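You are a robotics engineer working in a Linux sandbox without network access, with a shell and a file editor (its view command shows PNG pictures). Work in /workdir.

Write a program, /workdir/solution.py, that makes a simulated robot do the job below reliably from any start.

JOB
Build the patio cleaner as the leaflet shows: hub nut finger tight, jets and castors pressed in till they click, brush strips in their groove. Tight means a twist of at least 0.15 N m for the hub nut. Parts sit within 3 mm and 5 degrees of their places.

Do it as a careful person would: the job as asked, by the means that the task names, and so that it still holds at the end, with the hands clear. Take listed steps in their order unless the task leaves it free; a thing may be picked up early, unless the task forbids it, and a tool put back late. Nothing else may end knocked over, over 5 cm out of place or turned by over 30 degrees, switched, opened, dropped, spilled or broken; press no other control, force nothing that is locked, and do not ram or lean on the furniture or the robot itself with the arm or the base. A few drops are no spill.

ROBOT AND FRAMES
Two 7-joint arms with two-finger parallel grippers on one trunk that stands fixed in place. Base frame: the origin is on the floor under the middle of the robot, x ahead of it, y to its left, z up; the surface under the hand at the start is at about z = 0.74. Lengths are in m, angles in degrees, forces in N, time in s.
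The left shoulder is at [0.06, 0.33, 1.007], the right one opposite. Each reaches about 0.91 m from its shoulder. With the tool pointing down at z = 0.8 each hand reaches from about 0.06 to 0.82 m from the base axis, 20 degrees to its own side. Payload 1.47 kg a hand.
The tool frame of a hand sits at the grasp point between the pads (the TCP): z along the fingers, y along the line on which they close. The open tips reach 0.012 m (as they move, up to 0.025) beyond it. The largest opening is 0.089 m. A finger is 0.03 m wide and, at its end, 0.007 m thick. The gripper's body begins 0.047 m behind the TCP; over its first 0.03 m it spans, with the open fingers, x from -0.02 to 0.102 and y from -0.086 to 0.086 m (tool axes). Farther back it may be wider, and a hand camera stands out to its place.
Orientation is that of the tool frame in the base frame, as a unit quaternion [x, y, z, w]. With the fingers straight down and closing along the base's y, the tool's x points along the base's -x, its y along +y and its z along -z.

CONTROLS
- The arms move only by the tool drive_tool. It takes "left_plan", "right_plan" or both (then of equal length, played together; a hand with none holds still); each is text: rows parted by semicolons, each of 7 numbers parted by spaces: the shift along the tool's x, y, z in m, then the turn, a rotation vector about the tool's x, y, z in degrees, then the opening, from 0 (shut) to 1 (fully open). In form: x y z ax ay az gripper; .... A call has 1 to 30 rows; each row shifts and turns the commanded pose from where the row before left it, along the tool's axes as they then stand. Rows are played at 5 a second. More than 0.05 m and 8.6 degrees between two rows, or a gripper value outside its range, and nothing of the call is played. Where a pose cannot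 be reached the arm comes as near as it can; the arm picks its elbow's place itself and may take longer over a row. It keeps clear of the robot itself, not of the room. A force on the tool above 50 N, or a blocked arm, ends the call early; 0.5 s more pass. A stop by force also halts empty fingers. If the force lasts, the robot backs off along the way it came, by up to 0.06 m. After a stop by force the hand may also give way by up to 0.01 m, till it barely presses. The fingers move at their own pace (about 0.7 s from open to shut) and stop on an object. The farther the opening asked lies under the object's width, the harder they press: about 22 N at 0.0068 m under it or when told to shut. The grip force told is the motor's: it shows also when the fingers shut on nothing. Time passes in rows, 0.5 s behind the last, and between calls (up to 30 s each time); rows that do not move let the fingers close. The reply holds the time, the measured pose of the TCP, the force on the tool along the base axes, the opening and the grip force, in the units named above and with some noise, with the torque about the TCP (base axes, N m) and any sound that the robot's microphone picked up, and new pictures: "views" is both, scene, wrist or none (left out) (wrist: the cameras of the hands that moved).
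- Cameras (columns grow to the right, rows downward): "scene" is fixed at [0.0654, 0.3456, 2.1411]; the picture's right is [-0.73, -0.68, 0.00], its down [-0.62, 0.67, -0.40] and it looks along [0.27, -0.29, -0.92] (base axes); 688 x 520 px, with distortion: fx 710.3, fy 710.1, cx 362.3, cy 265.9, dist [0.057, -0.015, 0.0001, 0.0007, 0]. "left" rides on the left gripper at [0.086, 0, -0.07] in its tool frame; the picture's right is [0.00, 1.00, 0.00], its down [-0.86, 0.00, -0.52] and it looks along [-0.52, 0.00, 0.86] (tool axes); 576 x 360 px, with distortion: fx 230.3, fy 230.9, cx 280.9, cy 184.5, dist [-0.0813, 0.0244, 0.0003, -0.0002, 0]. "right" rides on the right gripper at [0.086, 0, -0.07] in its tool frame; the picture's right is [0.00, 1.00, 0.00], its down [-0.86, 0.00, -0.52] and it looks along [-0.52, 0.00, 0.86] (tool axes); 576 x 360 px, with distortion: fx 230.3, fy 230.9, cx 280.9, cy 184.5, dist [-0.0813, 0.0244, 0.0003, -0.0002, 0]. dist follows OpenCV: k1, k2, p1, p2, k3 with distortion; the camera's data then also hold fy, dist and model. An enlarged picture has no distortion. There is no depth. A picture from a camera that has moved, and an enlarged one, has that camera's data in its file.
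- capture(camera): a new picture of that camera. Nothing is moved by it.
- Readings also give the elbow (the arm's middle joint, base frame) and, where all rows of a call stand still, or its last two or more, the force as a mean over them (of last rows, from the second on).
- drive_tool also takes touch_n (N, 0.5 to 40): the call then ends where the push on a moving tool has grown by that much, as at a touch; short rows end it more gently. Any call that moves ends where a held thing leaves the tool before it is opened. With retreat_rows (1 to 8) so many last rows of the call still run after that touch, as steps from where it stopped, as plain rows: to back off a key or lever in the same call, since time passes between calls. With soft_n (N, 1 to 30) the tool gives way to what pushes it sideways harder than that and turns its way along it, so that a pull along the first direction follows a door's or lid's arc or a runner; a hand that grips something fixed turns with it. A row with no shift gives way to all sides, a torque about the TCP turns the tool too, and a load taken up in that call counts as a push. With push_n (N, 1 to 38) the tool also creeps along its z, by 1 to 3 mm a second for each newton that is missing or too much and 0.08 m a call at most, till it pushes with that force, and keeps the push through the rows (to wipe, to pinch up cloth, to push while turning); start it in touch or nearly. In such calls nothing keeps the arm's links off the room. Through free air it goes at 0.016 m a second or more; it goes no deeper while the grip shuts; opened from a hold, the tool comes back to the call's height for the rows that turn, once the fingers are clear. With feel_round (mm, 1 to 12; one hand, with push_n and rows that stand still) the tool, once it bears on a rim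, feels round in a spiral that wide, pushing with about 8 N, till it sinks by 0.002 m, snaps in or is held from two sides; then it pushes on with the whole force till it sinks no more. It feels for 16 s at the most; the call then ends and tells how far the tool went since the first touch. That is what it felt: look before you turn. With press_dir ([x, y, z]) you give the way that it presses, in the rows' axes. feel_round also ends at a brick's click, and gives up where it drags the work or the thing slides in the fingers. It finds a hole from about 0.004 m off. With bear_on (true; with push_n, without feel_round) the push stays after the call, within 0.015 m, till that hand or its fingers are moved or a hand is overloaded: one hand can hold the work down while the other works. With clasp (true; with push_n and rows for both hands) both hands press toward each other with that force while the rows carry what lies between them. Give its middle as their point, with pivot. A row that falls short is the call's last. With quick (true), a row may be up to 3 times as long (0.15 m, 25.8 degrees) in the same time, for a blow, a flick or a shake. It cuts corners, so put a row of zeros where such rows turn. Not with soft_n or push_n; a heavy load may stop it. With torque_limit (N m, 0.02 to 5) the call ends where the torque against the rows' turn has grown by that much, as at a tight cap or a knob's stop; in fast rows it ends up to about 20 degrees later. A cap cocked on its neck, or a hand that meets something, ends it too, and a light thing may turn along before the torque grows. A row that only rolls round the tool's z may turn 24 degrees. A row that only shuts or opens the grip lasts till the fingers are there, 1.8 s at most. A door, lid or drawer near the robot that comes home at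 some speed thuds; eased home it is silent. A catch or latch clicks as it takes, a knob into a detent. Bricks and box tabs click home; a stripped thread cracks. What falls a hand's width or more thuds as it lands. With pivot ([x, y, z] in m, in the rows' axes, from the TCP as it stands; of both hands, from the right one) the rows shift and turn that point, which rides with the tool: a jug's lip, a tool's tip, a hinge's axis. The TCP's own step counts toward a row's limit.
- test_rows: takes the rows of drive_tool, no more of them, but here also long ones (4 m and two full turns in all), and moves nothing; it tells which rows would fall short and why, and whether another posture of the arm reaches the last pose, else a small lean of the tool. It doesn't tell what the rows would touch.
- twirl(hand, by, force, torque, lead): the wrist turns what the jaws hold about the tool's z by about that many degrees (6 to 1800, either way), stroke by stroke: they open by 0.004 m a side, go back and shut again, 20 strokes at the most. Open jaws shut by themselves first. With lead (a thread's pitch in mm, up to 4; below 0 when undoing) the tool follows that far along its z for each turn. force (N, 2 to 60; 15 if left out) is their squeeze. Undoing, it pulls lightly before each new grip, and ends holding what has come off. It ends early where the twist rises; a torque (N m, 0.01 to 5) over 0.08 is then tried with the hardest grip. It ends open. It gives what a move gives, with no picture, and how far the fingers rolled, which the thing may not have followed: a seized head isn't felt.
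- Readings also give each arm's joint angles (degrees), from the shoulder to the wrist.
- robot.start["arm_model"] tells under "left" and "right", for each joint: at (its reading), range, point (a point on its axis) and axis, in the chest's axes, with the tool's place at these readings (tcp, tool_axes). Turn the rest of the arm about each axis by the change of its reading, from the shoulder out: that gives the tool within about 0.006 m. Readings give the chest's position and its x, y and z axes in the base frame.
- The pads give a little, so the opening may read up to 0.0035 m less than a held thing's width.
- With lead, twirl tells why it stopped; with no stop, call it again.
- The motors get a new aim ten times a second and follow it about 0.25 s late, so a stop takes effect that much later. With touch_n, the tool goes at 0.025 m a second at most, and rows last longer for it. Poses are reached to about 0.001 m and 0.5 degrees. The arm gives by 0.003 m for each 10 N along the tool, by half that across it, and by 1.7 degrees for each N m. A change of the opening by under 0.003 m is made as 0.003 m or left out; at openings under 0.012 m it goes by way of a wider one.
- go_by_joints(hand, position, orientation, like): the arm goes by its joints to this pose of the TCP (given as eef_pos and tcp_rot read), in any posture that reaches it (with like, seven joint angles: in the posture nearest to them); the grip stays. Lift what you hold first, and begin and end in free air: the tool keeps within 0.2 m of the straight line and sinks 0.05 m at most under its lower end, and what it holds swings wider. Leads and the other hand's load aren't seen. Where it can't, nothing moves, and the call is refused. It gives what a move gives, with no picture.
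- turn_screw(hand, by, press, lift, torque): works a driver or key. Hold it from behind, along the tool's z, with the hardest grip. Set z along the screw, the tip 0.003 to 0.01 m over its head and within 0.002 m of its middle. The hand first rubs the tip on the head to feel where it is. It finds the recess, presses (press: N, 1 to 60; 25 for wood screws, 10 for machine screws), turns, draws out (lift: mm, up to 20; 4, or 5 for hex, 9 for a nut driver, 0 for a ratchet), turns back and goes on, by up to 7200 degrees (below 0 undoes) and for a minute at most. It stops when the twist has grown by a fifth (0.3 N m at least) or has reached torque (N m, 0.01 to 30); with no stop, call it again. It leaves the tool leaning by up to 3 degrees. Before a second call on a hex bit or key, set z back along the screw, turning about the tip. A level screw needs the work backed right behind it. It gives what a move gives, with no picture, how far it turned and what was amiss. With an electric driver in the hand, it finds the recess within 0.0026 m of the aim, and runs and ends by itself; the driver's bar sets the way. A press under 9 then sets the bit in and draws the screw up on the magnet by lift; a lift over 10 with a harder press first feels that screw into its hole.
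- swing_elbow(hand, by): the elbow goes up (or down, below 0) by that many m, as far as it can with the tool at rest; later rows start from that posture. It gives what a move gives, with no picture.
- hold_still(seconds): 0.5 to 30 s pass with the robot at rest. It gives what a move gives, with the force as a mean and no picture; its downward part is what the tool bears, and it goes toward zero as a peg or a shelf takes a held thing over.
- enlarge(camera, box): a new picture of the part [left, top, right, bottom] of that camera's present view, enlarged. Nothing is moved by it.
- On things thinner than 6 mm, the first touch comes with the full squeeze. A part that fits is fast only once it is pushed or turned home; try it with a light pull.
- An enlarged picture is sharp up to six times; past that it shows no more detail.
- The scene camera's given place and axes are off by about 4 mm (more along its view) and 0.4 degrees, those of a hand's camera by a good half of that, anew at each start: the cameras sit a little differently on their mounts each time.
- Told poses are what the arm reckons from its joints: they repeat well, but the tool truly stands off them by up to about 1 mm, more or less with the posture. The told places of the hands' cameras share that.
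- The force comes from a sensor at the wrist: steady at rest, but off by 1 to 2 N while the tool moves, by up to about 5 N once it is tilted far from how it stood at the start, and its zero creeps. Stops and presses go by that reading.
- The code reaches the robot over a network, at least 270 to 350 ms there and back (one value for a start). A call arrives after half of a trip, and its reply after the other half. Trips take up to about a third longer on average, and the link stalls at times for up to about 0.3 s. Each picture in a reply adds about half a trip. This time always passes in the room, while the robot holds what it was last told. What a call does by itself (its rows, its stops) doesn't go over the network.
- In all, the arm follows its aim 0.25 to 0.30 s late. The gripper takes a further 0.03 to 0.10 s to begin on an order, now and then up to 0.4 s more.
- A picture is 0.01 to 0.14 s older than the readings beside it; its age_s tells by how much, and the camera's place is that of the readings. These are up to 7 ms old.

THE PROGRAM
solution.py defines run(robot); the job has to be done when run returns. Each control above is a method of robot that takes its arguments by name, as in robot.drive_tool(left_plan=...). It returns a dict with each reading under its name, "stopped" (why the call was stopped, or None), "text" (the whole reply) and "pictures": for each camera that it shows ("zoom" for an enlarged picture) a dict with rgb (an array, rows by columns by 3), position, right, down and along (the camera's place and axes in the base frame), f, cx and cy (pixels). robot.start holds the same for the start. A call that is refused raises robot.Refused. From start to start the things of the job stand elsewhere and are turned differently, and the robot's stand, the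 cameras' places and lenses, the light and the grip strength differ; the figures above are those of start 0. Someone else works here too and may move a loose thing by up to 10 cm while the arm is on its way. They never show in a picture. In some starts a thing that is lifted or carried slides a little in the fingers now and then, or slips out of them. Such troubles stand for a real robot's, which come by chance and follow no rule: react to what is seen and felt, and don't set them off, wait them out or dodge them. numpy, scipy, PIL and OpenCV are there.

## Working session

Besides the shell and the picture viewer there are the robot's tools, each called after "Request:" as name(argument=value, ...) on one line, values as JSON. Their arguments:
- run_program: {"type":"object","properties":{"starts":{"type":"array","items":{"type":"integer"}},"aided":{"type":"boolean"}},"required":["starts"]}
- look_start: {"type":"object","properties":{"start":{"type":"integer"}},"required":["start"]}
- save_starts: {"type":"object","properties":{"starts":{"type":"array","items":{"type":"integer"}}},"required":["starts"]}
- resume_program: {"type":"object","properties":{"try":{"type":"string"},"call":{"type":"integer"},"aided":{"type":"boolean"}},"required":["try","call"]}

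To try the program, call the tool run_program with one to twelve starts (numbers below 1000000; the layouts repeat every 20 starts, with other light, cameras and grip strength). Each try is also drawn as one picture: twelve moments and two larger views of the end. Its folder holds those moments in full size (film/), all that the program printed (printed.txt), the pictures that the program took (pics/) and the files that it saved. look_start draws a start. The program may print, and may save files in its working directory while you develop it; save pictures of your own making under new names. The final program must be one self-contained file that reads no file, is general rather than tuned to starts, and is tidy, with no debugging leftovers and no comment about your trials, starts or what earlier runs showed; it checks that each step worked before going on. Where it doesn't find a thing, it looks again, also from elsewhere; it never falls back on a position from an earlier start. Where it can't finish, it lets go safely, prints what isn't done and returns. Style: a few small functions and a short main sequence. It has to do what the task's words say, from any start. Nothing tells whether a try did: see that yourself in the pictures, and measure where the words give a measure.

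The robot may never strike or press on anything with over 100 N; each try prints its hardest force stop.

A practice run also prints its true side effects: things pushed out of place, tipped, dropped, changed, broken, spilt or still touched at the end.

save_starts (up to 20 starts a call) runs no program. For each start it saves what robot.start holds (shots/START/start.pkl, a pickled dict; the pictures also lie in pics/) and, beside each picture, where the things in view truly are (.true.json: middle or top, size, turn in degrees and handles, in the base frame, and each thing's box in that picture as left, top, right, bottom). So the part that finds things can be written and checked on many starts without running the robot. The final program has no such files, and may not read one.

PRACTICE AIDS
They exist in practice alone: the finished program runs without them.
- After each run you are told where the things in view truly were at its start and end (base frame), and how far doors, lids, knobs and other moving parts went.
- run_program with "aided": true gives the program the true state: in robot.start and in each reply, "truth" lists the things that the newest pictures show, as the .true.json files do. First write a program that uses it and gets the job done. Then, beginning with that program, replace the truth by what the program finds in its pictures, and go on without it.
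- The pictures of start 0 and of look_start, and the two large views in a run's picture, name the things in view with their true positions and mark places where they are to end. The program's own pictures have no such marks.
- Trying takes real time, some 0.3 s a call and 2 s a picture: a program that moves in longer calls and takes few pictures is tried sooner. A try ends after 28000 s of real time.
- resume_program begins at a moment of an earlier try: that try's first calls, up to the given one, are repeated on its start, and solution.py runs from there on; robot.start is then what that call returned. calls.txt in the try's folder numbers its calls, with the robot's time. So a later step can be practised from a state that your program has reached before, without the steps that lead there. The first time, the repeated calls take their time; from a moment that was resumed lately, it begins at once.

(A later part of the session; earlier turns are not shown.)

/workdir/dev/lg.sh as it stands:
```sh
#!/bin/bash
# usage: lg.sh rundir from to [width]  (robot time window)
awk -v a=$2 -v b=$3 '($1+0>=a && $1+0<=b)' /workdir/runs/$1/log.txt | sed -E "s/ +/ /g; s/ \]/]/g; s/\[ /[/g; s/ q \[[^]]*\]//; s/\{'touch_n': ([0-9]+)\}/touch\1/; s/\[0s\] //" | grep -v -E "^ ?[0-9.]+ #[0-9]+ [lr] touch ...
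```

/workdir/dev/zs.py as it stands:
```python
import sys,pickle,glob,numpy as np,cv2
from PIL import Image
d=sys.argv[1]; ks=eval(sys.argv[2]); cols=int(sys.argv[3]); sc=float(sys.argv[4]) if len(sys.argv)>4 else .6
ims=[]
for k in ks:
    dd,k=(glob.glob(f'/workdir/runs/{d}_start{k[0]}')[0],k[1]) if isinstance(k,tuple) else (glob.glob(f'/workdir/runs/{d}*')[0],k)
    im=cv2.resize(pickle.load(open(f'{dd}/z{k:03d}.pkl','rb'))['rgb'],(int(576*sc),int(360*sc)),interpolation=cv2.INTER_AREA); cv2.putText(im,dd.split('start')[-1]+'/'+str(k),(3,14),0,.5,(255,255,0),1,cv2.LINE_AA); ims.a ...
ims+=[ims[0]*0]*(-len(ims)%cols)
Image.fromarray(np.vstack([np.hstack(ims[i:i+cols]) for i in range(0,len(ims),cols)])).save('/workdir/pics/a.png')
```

Request:
run_program(starts=[22,29,26,38,23,25,30,32,37,39,35,76], aided=true)

```text
start 22: the program ran to its end; ended at 1664 s after 672 calls; force stops 0; side effects: none; picture: runs/025_start22/film.png
truly, at the start (base frame, m): ball bearing middle [0.266, -0.238, 0.754], turned 106.0 degrees; nylon sleeve middle [0.32, -0.27, 0.755], turned -90.0 degrees; spray bar middle [0.382, -0.319, 0.758], turned 80.0 degrees; brush strip middle [0.323, 0.228, 0.766], turned -85.0 degrees; brush strip middle [0.395, 0.19, 0.766], turned -90.0 degrees; brush strip middle [0.467, 0.226, 0.766], turned 93.0 degrees; brush strip middle [0.552, 0.247, 0.766], turned -71.0 degrees; hub nut middle [0.292, -0.384, 0.757], turned -113.0 degrees; water jet middle [0.447, -0.255, 0.764], turned -90.0 degrees; water jet middle [0.563, -0.309, 0.759], turned -155.0 degrees; ball castor middle [0.604, -0.224, 0.753], turned -62.0 degrees; ball castor middle [0.479, -0.217, 0.764], turned -123.0 degrees; ball castor middle [0.45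, -0.403, 0.764], turned 86.0 degrees; ball castor middle [0.509, -0.41, 0.763], turned 158.0 degrees; cleaner deck middle [0.445, -0.05, 0.779], turned -90.0 degrees; cleaner job board middle [0.425, -0.05, 0.754], turned -90.0 degrees
truly, at the end (base frame, m): ball bearing middle [0.445, -0.049, 0.765], turned 144.0 degrees; nylon sleeve middle [0.445, -0.049, 0.775], turned -78.0 degrees; spray bar middle [0.445, -0.049, 0.788], turned 89.0 degrees; brush strip middle [0.448, 0.05, 0.8], turned -1.0 degrees; brush strip middle [0.347, -0.046, 0.8], turned 89.0 degrees; brush strip middle [0.443, -0.147, 0.8], turned 178.0 degrees; brush strip middle [0.544, -0.051, 0.8], turned -92.0 degrees; hub nut middle [0.445, -0.049, 0.804], turned -68.0 degrees; water jet middle [0.444, -0.132, 0.798], turned -79.0 degrees; water jet middle [0.446, 0.034, 0.798], turned -79.0 degrees; ball castor middle [0.347, -0.142, 0.799], turned -87.0 degrees; ball castor middle [0.544, 0.045, 0.799], turned 94.0 degrees; ball castor middle [0.352, 0.05, 0.799], turned 87.0 degrees; ball castor middle [0.539, -0.147, 0.799], turned -46.0 degrees

start 29: the program ran to its end; ended at 1583 s after 667 calls; force stops 0; side effects: none; picture: runs/025_start29/film.png
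truly, at the start (base frame, m): ball bearing middle [0.327, -0.01, 0.755], turned 31.0 degrees; nylon sleeve middle [0.338, -0.149, 0.755], turned 141.0 degrees; spray bar middle [0.427, -0.15, 0.758], turned -90.0 degrees; brush strip middle [0.384, 0.34, 0.766], turned -90.0 degrees; brush strip middle [0.446, 0.34, 0.766], turned -90.0 degrees; brush strip middle [0.507, 0.368, 0.766], turned 89.0 degrees; brush strip middle [0.605, 0.398, 0.766], turned -43.0 degrees; hub nut middle [0.342, 0.078, 0.757], turned 90.0 degrees; water jet middle [0.649, 0.009, 0.749], turned -160.0 degrees; water jet middle [0.535, -0.163, 0.759], turned 131.0 degrees; ball castor middle [0.493, -0.065, 0.764], turned -33.0 degrees; ball castor middle [0.669, -0.112, 0.753], turned 7.0 degrees; ball castor middle [0.374, -0.215, 0.764], turned 7.0 degrees; ball castor middle [0.537, -0.219, 0.764], turned 158.0 degrees; cleaner deck middle [0.495, 0.1, 0.779], turned -90.0 degrees; cleaner job board middle [0.475, 0.1, 0.754], turned -90.0 degrees
truly, at the end (base frame, m): ball bearing middle [0.492, 0.101, 0.765], turned 3.0 degrees; nylon sleeve middle [0.492, 0.101, 0.775], turned 147.0 degrees; spray bar middle [0.492, 0.1, 0.788], turned -94.0 degrees; brush strip middle [0.5, 0.199, 0.8], turned -5.0 degrees; brush strip middle [0.483, 0.002, 0.8], turned 175.0 degrees; brush strip middle [0.394, 0.109, 0.8], turned 85.0 degrees; brush strip middle [0.59, 0.092, 0.8], turned -95.0 degrees; hub nut middle [0.492, 0.101, 0.804], turned 72.0 degrees; water jet middle [0.486, 0.018, 0.798], turned -121.0 degrees; water jet middle [0.498, 0.183, 0.798], turned -132.0 degrees; ball castor middle [0.388, 0.013, 0.799], turned -120.0 degrees; ball castor middle [0.596, 0.188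, 0.799], turned -151.0 degrees; ball castor middle [0.579, -0.004, 0.799], turned -102.0 degrees; ball castor middle [0.404, 0.205, 0.799], turned 15.0 degrees

start 26: the program ran to its end; ended at 1715 s after 694 calls; force stops 0; side effects: none; picture: runs/025_start26/film.png
truly, at the start (base frame, m): ball bearing middle [0.312, -0.204, 0.752], turned -156.0 degrees; nylon sleeve middle [0.528, -0.268, 0.755], turned 23.0 degrees; spray bar middle [0.427, -0.25, 0.758], turned -90.0 degrees; brush strip middle [0.336, 0.274, 0.766], turned 74.0 degrees; brush strip middle [0.445, 0.24, 0.766], turned -90.0 degrees; brush strip middle [0.507, 0.24, 0.766], turned -90.0 degrees; brush strip middle [0.594, 0.282, 0.766], turned 95.0 degrees; hub nut middle [0.37, -0.25, 0.757], turned -76.0 degrees; water jet middle [0.624, -0.165, 0.759], turned 87.0 degrees; water jet middle [0.352, -0.045, 0.759], turned -84.0 degrees; ball castor middle [0.534, -0.169, 0.764], turned -176.0 degrees; ball castor middle [0.647, -0.226, 0.753], turned -179.0 degrees; ball castor middle [0.617, -0.342, 0.764], turned -64.0 degrees; ball castor middle [0.344, -0.33, 0.763], turned -130.0 degrees; cleaner deck middle [0.495, 0.0, 0.779], turned -90.0 degrees; cleaner job board middle [0.475, 0.0, 0.754], turned -90.0 degrees
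truly, at the end (base frame, m): ball bearing middle [0.495, 0.001, 0.765], turned -163.0 degrees; nylon sleeve middle [0.495, 0.001, 0.775], turned 71.0 degrees; spray bar middle [0.495, 0.001, 0.788], turned -92.0 degrees; brush strip middle [0.396, -0.001, 0.8], turned 91.0 degrees; brush strip middle [0.594, 0.003, 0.8], turned -89.0 degrees; brush strip middle [0.493, 0.099, 0.8], turned 1.0 degrees; brush strip middle [0.497, -0.098, 0.8], turned -179.0 degrees; hub nut middle [0.495, 0.001, 0.804], turned -47.0 degrees; water jet middle [0.497, 0.084, 0.798], turned -77.0 degrees; water jet middle [0.493, -0.082, 0.798], turned 101.0 degrees; ball castor middle [0.397, 0.095, 0.799], turned -130.0 degrees; ball castor middle [0.4, -0.097, 0.799], turned -105.0 degrees; ball castor middle [0.59, 0.098, 0.799], turned 41.0 degrees; ball castor middle [0.592, -0.094, 0.799], turned -102.0 degrees

start 38: the program ran to its end; ended at 1734 s after 710 calls; force stops 0; side effects: none; picture: runs/025_start38/film.png
truly, at the start (base frame, m): ball bearing middle [0.37, -0.265, 0.755], turned -90.0 degrees; nylon sleeve middle [0.481, -0.447, 0.755], turned 90.0 degrees; spray bar middle [0.427, -0.35, 0.758], turned -90.0 degrees; brush strip middle [0.383, 0.14, 0.766], turned -90.0 degrees; brush strip middle [0.445, 0.14, 0.766], turned -90.0 degrees; brush strip middle [0.507, 0.14, 0.766], turned -90.0 degrees; brush strip middle [0.605, 0.178, 0.766], turned -66.0 degrees; hub nut middle [0.34, -0.419, 0.757], turned -143.0 degrees; water jet middle [0.652, -0.317, 0.749], turned 171.0 degrees; water jet middle [0.476, -0.408, 0.759], turned -57.0 degrees; ball castor middle [0.517, -0.264, 0.764], turned 47.0 degrees; ball castor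 middle [0.662, -0.29, 0.753], turned -59.0 degrees; ball castor middle [0.532, -0.45, 0.764], turned 173.0 degrees; ball castor middle [0.607, -0.433, 0.763], turned 149.0 degrees; cleaner deck middle [0.495, -0.1, 0.779], turned -90.0 degrees; cleaner job board middle [0.475, -0.1, 0.754], turned -90.0 degrees
truly, at the end (base frame, m): ball bearing middle [0.495, -0.099, 0.765], turned -34.0 degrees; nylon sleeve middle [0.495, -0.099, 0.775], turned 120.0 degrees; spray bar middle [0.495, -0.099, 0.788], turned 88.0 degrees; brush strip middle [0.492, -0.198, 0.8], turned 178.0 degrees; brush strip middle [0.497, -0.001, 0.8], turned -1.0 degrees; brush strip middle [0.397, -0.097, 0.8], turned 89.0 degrees; brush strip middle [0.593, -0.102, 0.8], turned -92.0 degrees; hub nut middle [0.495, -0.099, 0.804], turned -96.0 degrees; water jet middle [0.492, -0.182, 0.798], turned 64.0 degrees; water jet middle [0.498, -0.016, 0.798], turned -156.0 degrees; ball castor middle [0.401, -0.001, 0.799], turned 124.0 degrees; ball castor middle [0.397, -0.194, 0.799], turned 170.0 degrees; ball castor middle [0.589, -0.198, 0.799], turned -82.0 degrees; ball castor middle [0.593, -0.005, 0.799], turned 103.0 degrees

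start 23: the program ran to its end; ended at 1051 s after 373 calls; force stops 0; side effects: none; picture: runs/025_start23/film.png
truly, at the start (base frame, m): ball bearing middle [0.423, -0.171, 0.755], turned -124.0 degrees; nylon sleeve middle [0.447, -0.084, 0.755], turned -97.0 degrees; spray bar middle [0.527, -0.25, 0.758], turned -90.0 degrees; brush strip middle [0.461, 0.261, 0.766], turned 77.0 degrees; brush strip middle [0.545, 0.24, 0.766], turned -90.0 degrees; brush strip middle [0.621, 0.265, 0.766], turned 93.0 degrees; brush strip middle [0.695, 0.269, 0.766], turned -99.0 degrees; hub nut middle [0.459, -0.356, 0.757], turned -10.0 degrees; water jet middle [0.597, -0.205, 0.764], turned -90.0 degrees; water jet middle [0.678, -0.358, 0.759], turned 16.0 degrees; ball castor middle [0.722, -0.165, 0.763], turned 51.0 degrees; ball castor middle [0.632, -0.145, 0.764], turned 1.0 degrees; ball castor middle [0.57, -0.252, 0.765], turned 165.0 degrees; ball castor middle [0.595, -0.344, 0.764], turned 34.0 degrees; cleaner deck middle [0.595, 0.0, 0.779], turned -90.0 degrees; cleaner job board middle [0.575, 0.0, 0.754], turned -90.0 degrees
truly, at the end (base frame, m): ball bearing middle [0.594, -0.001, 0.765], turned -105.0 degrees; nylon sleeve middle [0.594, -0.001, 0.775], turned -74.0 degrees; spray bar middle [0.525, -0.251, 0.758], turned -87.0 degrees; brush strip middle [0.461, 0.261, 0.766], turned 77.0 degrees; brush strip middle [0.545, 0.24, 0.766], turned -90.0 degrees; brush strip middle [0.621, 0.265, 0.766], turned 93.0 degrees; brush strip middle [0.695, 0.269, 0.766], turned -99.0 degrees; hub nut middle [0.459, -0.356, 0.757], turned -10.0 degrees; water jet middle [0.597, -0.205, 0.764], turned -90.0 degrees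; water jet middle [0.678, -0.358, 0.759], turned 16.0 degrees; ball castor middle [0.722, -0.165, 0.763], turned 51.0 degrees; ball castor middle [0.632, -0.145, 0.764], turned 1.0 degrees; ball castor middle [0.571, -0.255, 0.765], turned -148.0 degrees; ball castor middle [0.595, -0.344, 0.764], turned 34.0 degrees
Not done: 1 x bar, 1 x nut, 2 x jet, 4 x castor, 4 x strip

start 25: the program ran to its end; ended at 1775 s after 705 calls; force stops 0; side effects: none; picture: runs/025_start25/film.png
truly, at the start (base frame, m): ball bearing middle [0.423, -0.237, 0.755], turned -62.0 degrees; nylon sleeve middle [0.48, -0.323, 0.755], turned -85.0 degrees; spray bar middle [0.527, -0.3, 0.758], turned -90.0 degrees; brush strip middle [0.497, 0.242, 0.766], turned -93.0 degrees; brush strip middle [0.423, 0.242, 0.763], turned 109.0 degrees; brush strip middle [0.579, 0.192, 0.766], turned 101.0 degrees; brush strip middle [0.723, 0.221, 0.764], turned 27.0 degrees; hub nut middle [0.469, -0.368, 0.757], turned -139.0 degrees; water jet middle [0.77, -0.269, 0.749], turned -57.0 degrees; water jet middle [0.637, -0.332, 0.759], turned -26.0 degrees; ball castor middle [0.636, -0.211, 0.763], turned -60.0 degrees; ball castor middle [0.673, -0.267, 0.774], turned -90.0 degrees; ball castor middle [0.779, -0.327, 0.753], turned 180.0 degrees; ball castor middle [0.591, -0.35, 0.764], turned 75.0 degrees; cleaner deck middle [0.595, -0.05, 0.779], turned -90.0 degrees; cleaner job board middle [0.575, -0.05, 0.754], turned -90.0 degrees
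truly, at the end (base frame, m): ball bearing middle [0.595, -0.051, 0.765], turned -53.0 degrees; nylon sleeve middle [0.595, -0.051, 0.775], turned -41.0 degrees; spray bar middle [0.595, -0.051, 0.788], turned -93.0 degrees; brush strip middle [0.599, 0.048, 0.8], turned -3.0 degrees; brush strip middle [0.588, -0.149, 0.8], turned 176.0 degrees; brush strip middle [0.496, -0.046, 0.8], turned 87.0 degrees; brush strip middle [0.693, -0.056, 0.8], turned -93.0 degrees; hub nut middle [0.595, -0.051, 0.804], turned -116.0 degrees; water jet middle [0.59, -0.133, 0.798], turned -83.0 degrees; water jet middle [0.599, 0.032, 0.798], turned -164.0 degrees; ball castor middle [0.696, 0.04, 0.799], turned 148.0 degrees; ball castor middle [0.493, -0.142, 0.799], turned -80.0 degrees; ball castor middle [0.504, 0.05, 0.799], turned -150.0 degrees; ball castor middle [0.685, -0.152, 0.799], turned -117.0 degrees

start 30: the program ran to its end; ended at 1476 s after 620 calls; force stops 0; side effects: none; picture: runs/025_start30/film.png
truly, at the start (base frame, m): ball bearing middle [0.411, -0.154, 0.755], turned -176.0 degrees; nylon sleeve middle [0.505, -0.301, 0.755], turned 77.0 degrees; spray bar middle [0.388, -0.349, 0.758], turned 177.0 degrees; brush strip middle [0.383, 0.24, 0.766], turned -90.0 degrees; brush strip middle [0.445, 0.24, 0.766], turned -90.0 degrees; brush strip middle [0.507, 0.24, 0.766], turned -90.0 degrees; brush strip middle [0.598, 0.281, 0.766], turned 100.0 degrees; hub nut middle [0.512, -0.348, 0.757], turned 174.0 degrees; water jet middle [0.497, -0.171, 0.759], turned 125.0 degrees; water jet middle [0.364, -0.221, 0.759], turned -173.0 degrees; ball castor middle [0.639, -0.18, 0.754], turned -2.0 degrees;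 ball castor middle [0.573, -0.217, 0.774], turned -90.0 degrees; ball castor middle [0.599, -0.385, 0.753], turned -78.0 degrees; ball castor middle [0.446, -0.245, 0.764], turned 67.0 degrees; cleaner deck middle [0.495, 0.0, 0.779], turned -90.0 degrees; cleaner job board middle [0.475, 0.0, 0.754], turned -90.0 degrees
truly, at the end (base frame, m): ball bearing middle [0.495, -0.001, 0.765], turned 165.0 degrees; nylon sleeve middle [0.495, -0.001, 0.775], turned 27.0 degrees; spray bar middle [0.494, -0.001, 0.788], turned -94.0 degrees; brush strip middle [0.501, 0.097, 0.8], turned -4.0 degrees; brush strip middle [0.593, -0.008, 0.8], turned -94.0 degrees; brush strip middle [0.396, 0.006, 0.8], turned 86.0 degrees; brush strip middle [0.487, -0.1, 0.8], turned 176.0 degrees; hub nut middle [0.494, -0.001, 0.804], turned -140.0 degrees; water jet middle [0.5, 0.082, 0.798], turned -125.0 degrees; water jet middle [0.489, -0.084, 0.798], turned -83.0 degrees; ball castor middle [0.405, 0.102, 0.799], turned 59.0 degrees; ball castor middle [0.583, -0.104, 0.799], turned -78.0 degrees; ball castor middle [0.597, 0.088, 0.799], turned -20.0 degrees; ball castor middle [0.391, -0.09, 0.799], turned 96.0 degrees

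start 32: the program ran to its end; ended at 1652 s after 677 calls; force stops 0; side effects: none; picture: runs/025_start32/film.png
truly, at the start (base frame, m): ball bearing middle [0.273, -0.264, 0.755], turned -13.0 degrees; nylon sleeve middle [0.372, -0.232, 0.755], turned 166.0 degrees; spray bar middle [0.289, -0.396, 0.758], turned 83.0 degrees; brush strip middle [0.321, 0.199, 0.766], turned 101.0 degrees; brush strip middle [0.395, 0.19, 0.766], turned -90.0 degrees; brush strip middle [0.457, 0.19, 0.766], turned -90.0 degrees; brush strip middle [0.58, 0.271, 0.763], turned -123.0 degrees; hub nut middle [0.453, -0.355, 0.757], turned -103.0 degrees; water jet middle [0.48, -0.286, 0.759], turned -49.0 degrees; water jet middle [0.569, -0.316, 0.759], turned -74.0 degrees; ball castor middle [0.482, -0.217, 0.764], turned -1.0 degrees; ball castor middle [0.631, -0.174, 0.753], turned -159.0 degrees; ball castor middle [0.395, -0.326, 0.763], turned 78.0 degrees; ball castor middle [0.366, -0.275, 0.764], turned 166.0 degrees; cleaner deck middle [0.445, -0.05, 0.779], turned -90.0 degrees; cleaner job board middle [0.425, -0.05, 0.754], turned -90.0 degrees
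truly, at the end (base frame, m): ball bearing middle [0.447, -0.049, 0.765], turned 5.0 degrees; nylon sleeve middle [0.447, -0.049, 0.775], turned 137.0 degrees; spray bar middle [0.447, -0.049, 0.788], turned -91.0 degrees; brush strip middle [0.348, -0.05, 0.8], turned 90.0 degrees; brush strip middle [0.546, -0.049, 0.8], turned -90.0 degrees; brush strip middle [0.446, 0.05, 0.8], turned 0.0 degrees; brush strip middle [0.447, -0.148, 0.8], turned -179.0 degrees; hub nut middle [0.447, -0.049, 0.804], turned 22.0 degrees; water jet middle [0.445, -0.132, 0.798], turned 175.0 degrees; water jet middle [0.448, 0.034, 0.798], turned -78.0 degrees; ball castor middle [0.351, -0.146, 0.799], turned -115.0 degrees; ball castor middle [0.542, 0.047, 0.799], turned 177.0 degrees; ball castor middle [0.543, -0.145, 0.799], turned -104.0 degrees; ball castor middle [0.35, 0.046, 0.799], turned 168.0 degrees

start 37: the program ran to its end; ended at 1902 s after 801 calls; force stops 0; side effects: none; picture: runs/025_start37/film.png
truly, at the start (base frame, m): ball bearing middle [0.365, -0.15, 0.753], turned -23.0 degrees; nylon sleeve middle [0.578, -0.266, 0.755], turned 62.0 degrees; spray bar middle [0.483, -0.25, 0.758], turned 100.0 degrees; brush strip middle [0.396, 0.292, 0.766], turned -150.0 degrees; brush strip middle [0.495, 0.29, 0.766], turned -90.0 degrees; brush strip middle [0.557, 0.29, 0.766], turned -90.0 degrees; brush strip middle [0.66, 0.322, 0.766], turned 60.0 degrees; hub nut middle [0.417, -0.265, 0.757], turned 79.0 degrees; water jet middle [0.669, -0.186, 0.759], turned -51.0 degrees; water jet middle [0.592, -0.196, 0.759], turned -164.0 degrees; ball castor middle [0.582, -0.1, 0.764], turned -5.0 degrees; ball castor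 middle [0.703, -0.136, 0.753], turned 28.0 degrees; ball castor middle [0.715, -0.311, 0.753], turned 6.0 degrees; ball castor middle [0.715, -0.262, 0.753], turned -4.0 degrees; cleaner deck middle [0.545, 0.05, 0.779], turned -90.0 degrees; cleaner job board middle [0.525, 0.05, 0.754], turned -90.0 degrees
truly, at the end (base frame, m): ball bearing middle [0.549, 0.054, 0.765], turned 136.0 degrees; nylon sleeve middle [0.549, 0.054, 0.775], turned 108.0 degrees; spray bar middle [0.549, 0.054, 0.788], turned 88.0 degrees; brush strip middle [0.451, 0.057, 0.8], turned 89.0 degrees; brush strip middle [0.551, 0.153, 0.8], turned -1.0 degrees; brush strip middle [0.547, -0.044, 0.8], turned 179.0 degrees; brush strip middle [0.648, 0.053, 0.8], turned -91.0 degrees; hub nut middle [0.549, 0.055, 0.804], turned 108.0 degrees; water jet middle [0.546, -0.029, 0.798], turned -35.0 degrees; water jet middle [0.552, 0.137, 0.798], turned -81.0 degrees; ball castor middle [0.452, -0.04, 0.799], turned -145.0 degrees; ball castor middle [0.455, 0.152, 0.799], turned 123.0 degrees; ball castor middle [0.647, 0.149, 0.799], turned 32.0 degrees; ball castor middle [0.644, -0.043, 0.799], turned 48.0 degrees

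start 39: the program ran to its end; ended at 1433 s after 510 calls; force stops 0; side effects: none; picture: runs/025_start39/film.png
truly, at the start (base frame, m): ball bearing middle [0.369, -0.214, 0.755], turned -42.0 degrees; nylon sleeve middle [0.468, -0.35, 0.755], turned -24.0 degrees; spray bar middle [0.427, -0.25, 0.758], turned -90.0 degrees; brush strip middle [0.347, 0.249, 0.766], turned 57.0 degrees; brush strip middle [0.445, 0.24, 0.766], turned -90.0 degrees; brush strip middle [0.507, 0.24, 0.766], turned -90.0 degrees; brush strip middle [0.625, 0.236, 0.763], turned -72.0 degrees; hub nut middle [0.347, -0.315, 0.757], turned -87.0 degrees; water jet middle [0.468, -0.168, 0.759], turned -36.0 degrees; water jet middle [0.629, -0.315, 0.759], turned 79.0 degrees; ball castor middle [0.573, -0.165, 0.774], turned -90.0 degrees; ball castor middle [0.661, -0.195, 0.753], turned -50.0 degrees; ball castor middle [0.337, -0.04, 0.764], turned -106.0 degrees; ball castor middle [0.626, -0.357, 0.763], turned -165.0 degrees; cleaner deck middle [0.495, 0.0, 0.779], turned -90.0 degrees; cleaner job board middle [0.475, 0.0, 0.754], turned -90.0 degrees
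truly, at the end (base frame, m): ball bearing middle [0.49, 0.007, 0.765], turned -133.0 degrees; nylon sleeve middle [0.49, 0.007, 0.775], turned -38.0 degrees; spray bar middle [0.49, 0.007, 0.788], turned -152.0 degrees; brush strip middle [0.347, 0.249, 0.766], turned 57.0 degrees; brush strip middle [0.445, 0.24, 0.766], turned -90.0 degrees; brush strip middle [0.507, 0.24, 0.766], turned -90.0 degrees; brush strip middle [0.625, 0.236, 0.763], turned -72.0 degrees; hub nut middle [0.49, 0.007, 0.804], turned -103.0 degrees; water jet middle [0.462, 0.063, 0.763], turned 48.0 degrees; water jet middle [0.441, -0.029, 0.763], turned 133.0 degrees; ball castor middle [0.573, -0.165, 0.774], turned -90.0 degrees; ball castor middle [0.661, -0.195, 0.753], turned -50.0 degrees; ball castor middle [0.333, 0.051, 0.763], turned 89.0 degrees; ball castor middle [0.626, -0.357, 0.763], turned -171.0 degrees
Not done: 2 x jet, 4 x castor, 4 x strip

start 35: the program ran to its end; ended at 1743 s after 699 calls; force stops 0; side effects: none; picture: runs/025_start35/film.png
truly, at the start (base frame, m): ball bearing middle [0.271, -0.222, 0.755], turned -100.0 degrees; nylon sleeve middle [0.451, -0.435, 0.755], turned -161.0 degrees; spray bar middle [0.377, -0.35, 0.758], turned -90.0 degrees; brush strip middle [0.285, 0.153, 0.766], turned -81.0 degrees; brush strip middle [0.395, 0.14, 0.766], turned -90.0 degrees; brush strip middle [0.457, 0.14, 0.766], turned -90.0 degrees; brush strip middle [0.613, 0.23, 0.755], turned 108.0 degrees; hub nut middle [0.324, -0.415, 0.757], turned -34.0 degrees; water jet middle [0.57, -0.303, 0.759], turned 5.0 degrees; water jet middle [0.481, -0.349, 0.759], turned 176.0 degrees; ball castor middle [0.603,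 -0.253, 0.753], turned 82.0 degrees; ball castor middle [0.482, -0.292, 0.763], turned 135.0 degrees; ball castor middle [0.569, -0.37, 0.764], turned 156.0 degrees; ball castor middle [0.482, -0.434, 0.764], turned 158.0 degrees; cleaner deck middle [0.445, -0.1, 0.779], turned -90.0 degrees; cleaner job board middle [0.425, -0.1, 0.754], turned -90.0 degrees
truly, at the end (base frame, m): ball bearing middle [0.449, -0.101, 0.765], turned -116.0 degrees; nylon sleeve middle [0.448, -0.102, 0.775], turned -111.0 degrees; spray bar middle [0.448, -0.101, 0.788], turned 88.0 degrees; brush strip middle [0.449, -0.002, 0.8], turned 0.0 degrees; brush strip middle [0.547, -0.103, 0.8], turned -91.0 degrees; brush strip middle [0.447, -0.199, 0.8], turned 179.0 degrees; brush strip middle [0.35, -0.101, 0.8], turned 90.0 degrees; hub nut middle [0.448, -0.101, 0.804], turned 12.0 degrees; water jet middle [0.451, -0.018, 0.798], turned -101.0 degrees; water jet middle [0.446, -0.184, 0.798], turned 98.0 degrees; ball castor middle [0.353, -0.005, 0.799], turned -155.0 degrees; ball castor middle [0.544, -0.198, 0.799], turned -87.0 degrees; ball castor middle [0.352, -0.197, 0.799], turned -14.0 degrees; ball castor middle [0.545, -0.006, 0.799], turned 18.0 degrees

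start 76: the program ran to its end; ended at 2151 s after 881 calls; force stops 0; side effects: none; picture: runs/025_start76/film.png
truly, at the start (base frame, m): ball bearing middle [0.392, -0.086, 0.755], turned -167.0 degrees; nylon sleeve middle [0.385, -0.251, 0.755], turned 10.0 degrees; spray bar middle [0.466, -0.29, 0.758], turned -107.0 degrees; brush strip middle [0.434, 0.29, 0.766], turned -90.0 degrees; brush strip middle [0.496, 0.29, 0.766], turned -90.0 degrees; brush strip middle [0.571, 0.327, 0.766], turned -62.0 degrees; brush strip middle [0.717, 0.362, 0.755], turned -93.0 degrees; hub nut middle [0.563, -0.256, 0.757], turned 58.0 degrees; water jet middle [0.679, -0.137, 0.759], turned 124.0 degrees; water jet middle [0.579, -0.301, 0.759], turned -115.0 degrees; ball castor middle [0.531, -0.102, 0.764], turned 103.0 degrees; ball castor middle [0.582, -0.14, 0.764], turned 145.0 degrees; ball castor middle [0.664, -0.322, 0.757], turned -95.0 degrees; ball castor middle [0.693, -0.219, 0.754], turned 85.0 degrees; cleaner deck middle [0.545, 0.05, 0.779], turned -90.0 degrees; cleaner job board middle [0.525, 0.05, 0.754], turned -90.0 degrees
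truly, at the end (base frame, m): ball bearing middle [0.543, 0.046, 0.765], turned -164.0 degrees; spray bar middle [0.543, 0.046, 0.788], turned -92.0 degrees; brush strip middle [0.543, 0.145, 0.8], turned 0.0 degrees; brush strip middle [0.641, 0.046, 0.8], turned -90.0 degrees; brush strip middle [0.444, 0.045, 0.8], turned 90.0 degrees; brush strip middle [0.543, -0.053, 0.8], turned -180.0 degrees; hub nut middle [0.543, 0.046, 0.804], turned 1.0 degrees; water jet middle [0.546, 0.129, 0.798], turned 53.0 degrees; water jet middle [0.54, -0.037, 0.798], turned 78.0 degrees; ball castor middle [0.447, -0.051, 0.799], turned -178.0 degrees; ball castor middle [0.638, 0.142, 0.799], turned 72.0 degrees; ball castor middle [0.639, -0.05, 0.799], turned -86.0 degrees; ball castor middle [0.446, 0.142, 0.799], turned -4.0 degrees
```

```bash
cd /workdir; python3 dev/sum.py 025; grep -E "choose_way|pick |shove|inspect|lay_down|line_up" runs/025_start23/log.txt | sed -n '9,50p' | cut -c1-180
```

```text
22: bea relay. | sle f. | bar | nut | jet | jet relay pickfail@710 relay pickfail@754 relay. | cas | cas relay. | cas | cas | str | str | str | str ['END 1663s']
23: bea | sle f. | bar!FAIL NOPLAN@295 SHOVE@310 none@321 pickfail@527 pickfail@578 pickfail@636 none@673 pickfail@880 none@908 pickfail@1025 ['END 1050s']
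25: bea | sle f. | bar | nut | jet relay. | jet relay. | cas relay. | cas | cas relay pickfail@1233. | cas none@1338 LOST@1388. | str | str | str | str ['END 1773s']
26: bea LOST@191. | sle | bar | nut | jet relay. | jet relay. | cas relay. | cas relay. | cas | cas | str | str | str | str ['END 1714s']
29: bea | sle | bar | nut | jet relay. | jet relay pickfail@726 relay pickfail@781. | cas follow_deckF@927 follow_deckF@938. | cas | cas | cas relay. | str | str | str | str ['END 1582s']
30: bea | sle | bar | nut | jet relay. | jet | cas | cas relay. | cas short@1003 LOST@1003. | cas relay. | str | str | str | str ['END 1475s']
32: bea | sle pickfail@234 f. | bar | nut | jet relay. | jet relay. | cas relay. | cas relay. | cas | cas | str | str | str | str ['END 1651s']
35: bea | sle | bar | nut | jet | jet relay. | cas relay. | cas relay. | cas relay. | cas LOST@1289. | str relay. | str | str | str ['END 1742s']
37: bea | sle | bar | nut | jet relay pickfail@647 relay. | jet relay. | cas relay short@1006 LOST@1006 NOPLAN@1029 SHOVE@1047. | cas | cas relay. | cas | str | str | str lower_inF@1643 f lower_inF@1677 f lower_inF@1711 lower_inF@1772 f lower_inF@1806. | str ['END 1901s']
38: bea pickfail@164. | sle | bar | nut | jet relay. | jet relay. | cas relay REFUSED@994 REFUSED@997 short@997. | cas short@1107 LOST@1107 relay. | cas | cas | str | str | str | str ['END 1733s']
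39: bea pickfail@254. | sle | bar | nut | jet!FAIL press_homeF@779. relay press_homeF@942. relay press_homeF@1107. NOPLAN@1153 SHOVE@1158 NOPLAN@1186 SHOVE@1191 NOPLAN@1217 SHOVE@1222 NOPLAN@1247 SHOVE@1252 NOPLAN@1277 SHOVE@1283 NOPLAN@1307 SHOVE@1312 NOPLAN@1337 SHOVE@1342 NOPLAN@1367 SHOVE@1372 NOPLAN@1397 SHOVE@1402 ['END 1432s']
76: bea | sle f. | bar | nut | jet relay. | jet | cas relay. | cas relay. | cas | cas relay. | str relay. | str lower_inF@1604 f lower_inF@1630 f lower_inF@1660. | str short@1784 LOST@1784 relay lower_inF@1924 f lower_inF@1959 f lower_inF@1993. | str ['END 2150s']
 295.5 inspect z37 #110 [2s] bar [ 527 -250  759] err [ 0.1 -0.3  0.5] tilt 0/0 yaw -89.9/-90.0 q0.42
 295.5 choose_way z37 #110 [1s] NONE
 310.7 shove z37 #115 [1s] bar from [ 527.1 -250.3  750.5] by [ -7.9 -29.6   0. ] q1.0
 321.5 inspect z39 #120 [2s] NONE for bar [ 519. -280.  751.] q1.00
 512.4 inspect z61 #181 [2s] bar [ 525 -251  758] err [-0.1 -0.5  0.5] tilt 0/0 yaw -86.5/-87.0 q0.47
 512.4 choose_way z61 #182 [1s] c14.3 r [ 525 -251  781] lean 0 cam+0 roll 84 w29+4 in hand [ 0.   0.  23.7]
 527.8 pick z62 #189 [0s] FAILED w32.8 fit q0.57 d [ 0.4 -1.   0.2  0.3  0.1 -0. ]
 555.1 inspect z66 #198 [2s] bar [ 525 -252  759] err [ 0.  -0.6  0.6] tilt 0/0 yaw 93.6/-87.0 q0.48
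 555.1 choose_way z66 #199 [1s] c24.4 r [ 525 -259  781] lean 30 cam-30 roll -95 w29+4 in hand [ 5.  -0.  23.7]
 578.8 pick z68 #208 [0s] FAILED w32.8 fit q0.58 d [ 0.1  0.2  0.2 -0.4  0.  -0.3]
 606.8 inspect z72 #217 [2s] bar [ 525 -252  758] err [-0.1 -0.6  0.5] tilt 0/0 yaw -86.5/-87.0 q0.38
 619.4 choose_way z72 #224 [1s] c19.7 l [ 525 -249  781] lean 30 cam+30 roll -35 w29+4 in hand [-10.    0.   21.7]
 636.0 pick z73 #232 [0s] FAILED w32.8 fit q0.62 d [-1.4  0.4  0.2 -0.2 -0.1 -0. ]
 673.9 inspect z77 #246 [2s] NONE for bar [ 525. -252.  750.] q0.38
 864.2 inspect z99 #305 [2s] bar [ 525 -251  758] err [-0.3 -0.3  0.5] tilt 0/0 yaw 93.6/-87.0 q0.39
 864.2 choose_way z99 #306 [0s] c6.6 r [ 525 -251  779] lean 0 cam+0 roll -96 w29+7 in hand [ 0.  -0.  21.7]
 880.6 pick z100 #313 [0s] FAILED w35.6 fit q0.65 d [ 0.1  0.5  0.1 -0.3 -0.  -0.1]
 908.8 inspect z104 #322 [2s] NONE for bar [ 525. -251.  750.] q0.39
1011.0 inspect z117 #356 [2s] bar [ 525 -251  759] err [-0.2 -0.3  0.5] tilt 0/0 yaw 93.6/-87.0 q0.39
1011.0 choose_way z117 #357 [0s] c11.4 r [ 525 -253  781] lean 20 cam-20 roll 84 w29+4 in hand [10.  -0.  21.7]
1025.3 pick z118 #364 [0s] FAILED w32.3 fit q0.58 d [ 0.6 -0.8  0.3  0.4  0.1 -0.1]
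```

```bash
cd /workdir && dev/lg.sh 025_start23 285 325 190; dev/lg.sh 025_start23 510 535 190;  dev/lg.sh 025_start23 864 885 190; python3 dev/zs.py 025 "[(23,36),(23,37),(23,62),(23,100)]" 2 1
```

```text
 295.5 inspect z37 #110 [2s] bar [527 -250 759] err [0.1 -0.3 0.5] tilt 0/0 yaw -89.9/-90.0 q0.42
 295.5 choose_way z37 #110 [1s] NONE
 310.7 shove z37 #115 [1s] bar from [527.1 -250.3 750.5] by [-7.9 -29.6 0.] q1.0
 321.5 inspect z39 #120 [2s] NONE for bar [519. -280. 751.] q1.00
 512.4 inspect z61 #181 [2s] bar [525 -251 758] err [-0.1 -0.5 0.5] tilt 0/0 yaw -86.5/-87.0 q0.47
 512.4 choose_way z61 #182 [1s] c14.3 r [525 -251 781] lean 0 cam+0 roll 84 w29+4 in hand [0. 0. 23.7]
 525.8 #188 r touch4 [525.3 -252.5 791.1] w32.8 F [-0.1 0.1 0.5] ['touched']
 527.8 pick z62 #189 FAILED w32.8 fit q0.57 d [0.4 -1. 0.2 0.3 0.1 -0.]
 864.2 inspect z99 #305 [2s] bar [525 -251 758] err [-0.3 -0.3 0.5] tilt 0/0 yaw 93.6/-87.0 q0.39
 864.2 choose_way z99 #306 c6.6 r [525 -251 779] lean 0 cam+0 roll -96 w29+7 in hand [0. -0. 21.7]
 878.6 #312 r touch4 [525.5 -250.2 791.1] w35.6 F [0. 0.5 1.2] ['touched']
 880.6 pick z100 #313 FAILED w35.6 fit q0.65 d [0.1 0.5 0.1 -0.3 -0. -0.1]
```

View /workdir/pics/a.png

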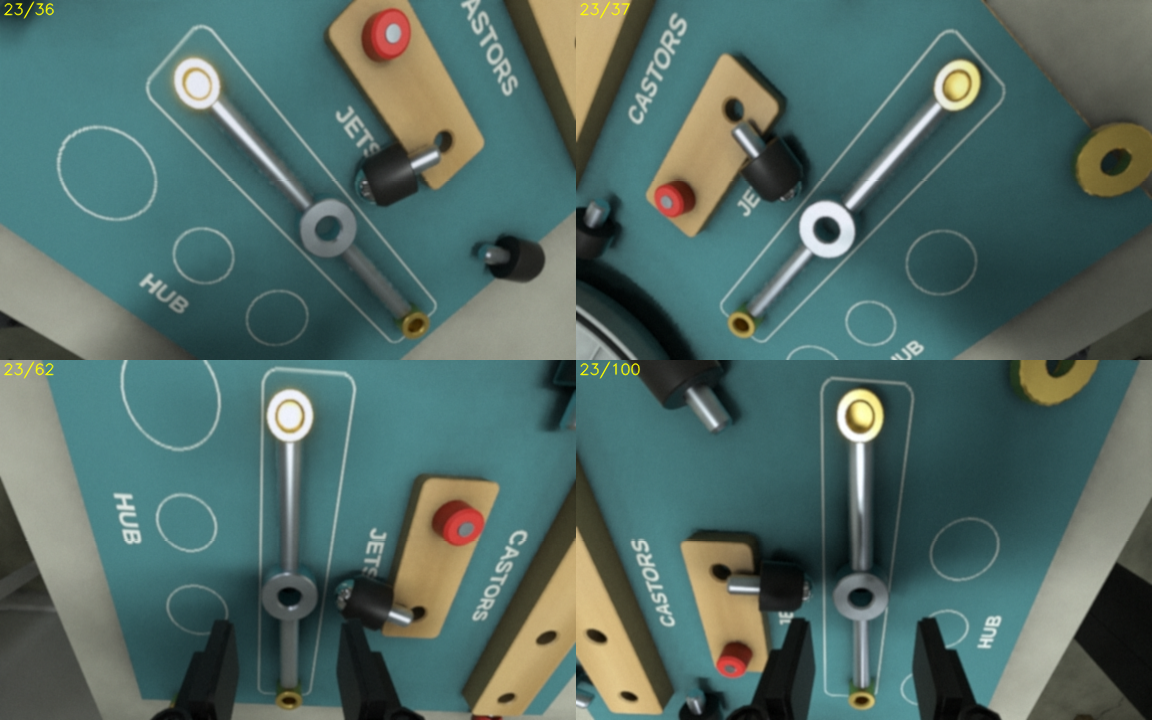

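```bash
cd /workdir; wc -l src/*.py; python3 dev/sum.py 025 | head -40
```

```text
  106 src/a_base.py
  112 src/b_shapes.py
  164 src/c_sight.py
  258 src/d_world.py
  185 src/e_hand.py
  302 src/f_plan.py
  444 src/g_job.py
 1571 total
22: bea relay. | sle f. | bar | nut | jet | jet relay pickfail@710 relay pickfail@754 relay. | cas | cas relay. | cas | cas | str | str | str | str ['END 1663s']
23: bea | sle f. | bar!FAIL NOPLAN@295 SHOVE@310 none@321 pickfail@527 pickfail@578 pickfail@636 none@673 pickfail@880 none@908 pickfail@1025 ['END 1050s']
25: bea | sle f. | bar | nut | jet relay. | jet relay. | cas relay. | cas | cas relay pickfail@1233. | cas none@1338 LOST@1388. | str | str | str | str ['END 1773s']
26: bea LOST@191. | sle | bar | nut | jet relay. | jet relay. | cas relay. | cas relay. | cas | cas | str | str | str | str ['END 1714s']
29: bea | sle | bar | nut | jet relay. | jet relay pickfail@726 relay pickfail@781. | cas follow_deckF@927 follow_deckF@938. | cas | cas | cas relay. | str | str | str | str ['END 1582s']
30: bea | sle | bar | nut | jet relay. | jet | cas | cas relay. | cas short@1003 LOST@1003. | cas relay. | str | str | str | str ['END 1475s']
32: bea | sle pickfail@234 f. | bar | nut | jet relay. | jet relay. | cas relay. | cas relay. | cas | cas | str | str | str | str ['END 1651s']
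35: bea | sle | bar | nut | jet | jet relay. | cas relay. | cas relay. | cas relay. | cas LOST@1289. | str relay. | str | str | str ['END 1742s']
37: bea | sle | bar | nut | jet relay pickfail@647 relay. | jet relay. | cas relay short@1006 LOST@1006 NOPLAN@1029 SHOVE@1047. | cas | cas relay. | cas | str | str | str lower_inF@1643 f lower_inF@1677 f lower_inF@1711 lower_inF@1772 f lower_inF@1806. | str ['END 1901s']
38: bea pickfail@164. | sle | bar | nut | jet relay. | jet relay. | cas relay REFUSED@994 REFUSED@997 short@997. | cas short@1107 LOST@1107 relay. | cas | cas | str | str | str | str ['END 1733s']
39: bea pickfail@254. | sle | bar | nut | jet!FAIL press_homeF@779. relay press_homeF@942. relay press_homeF@1107. NOPLAN@1153 SHOVE@1158 NOPLAN@1186 SHOVE@1191 NOPLAN@1217 SHOVE@1222 NOPLAN@1247 SHOVE@1252 NOPLAN@1277 SHOVE@1283 NOPLAN@1307 SHOVE@1312 NOPLAN@1337 SHOVE@1342 NOPLAN@1367 SHOVE@1372 NOPLAN@1397 SHOVE@1402 ['END 1432s']
76: bea | sle f. | bar | nut | jet relay. | jet | cas relay. | cas relay. | cas | cas relay. | str relay. | str lower_inF@1604 f lower_inF@1630 f lower_inF@1660. | str short@1784 LOST@1784 relay lower_inF@1924 f lower_inF@1959 f lower_inF@1993. | str ['END 2150s']
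```

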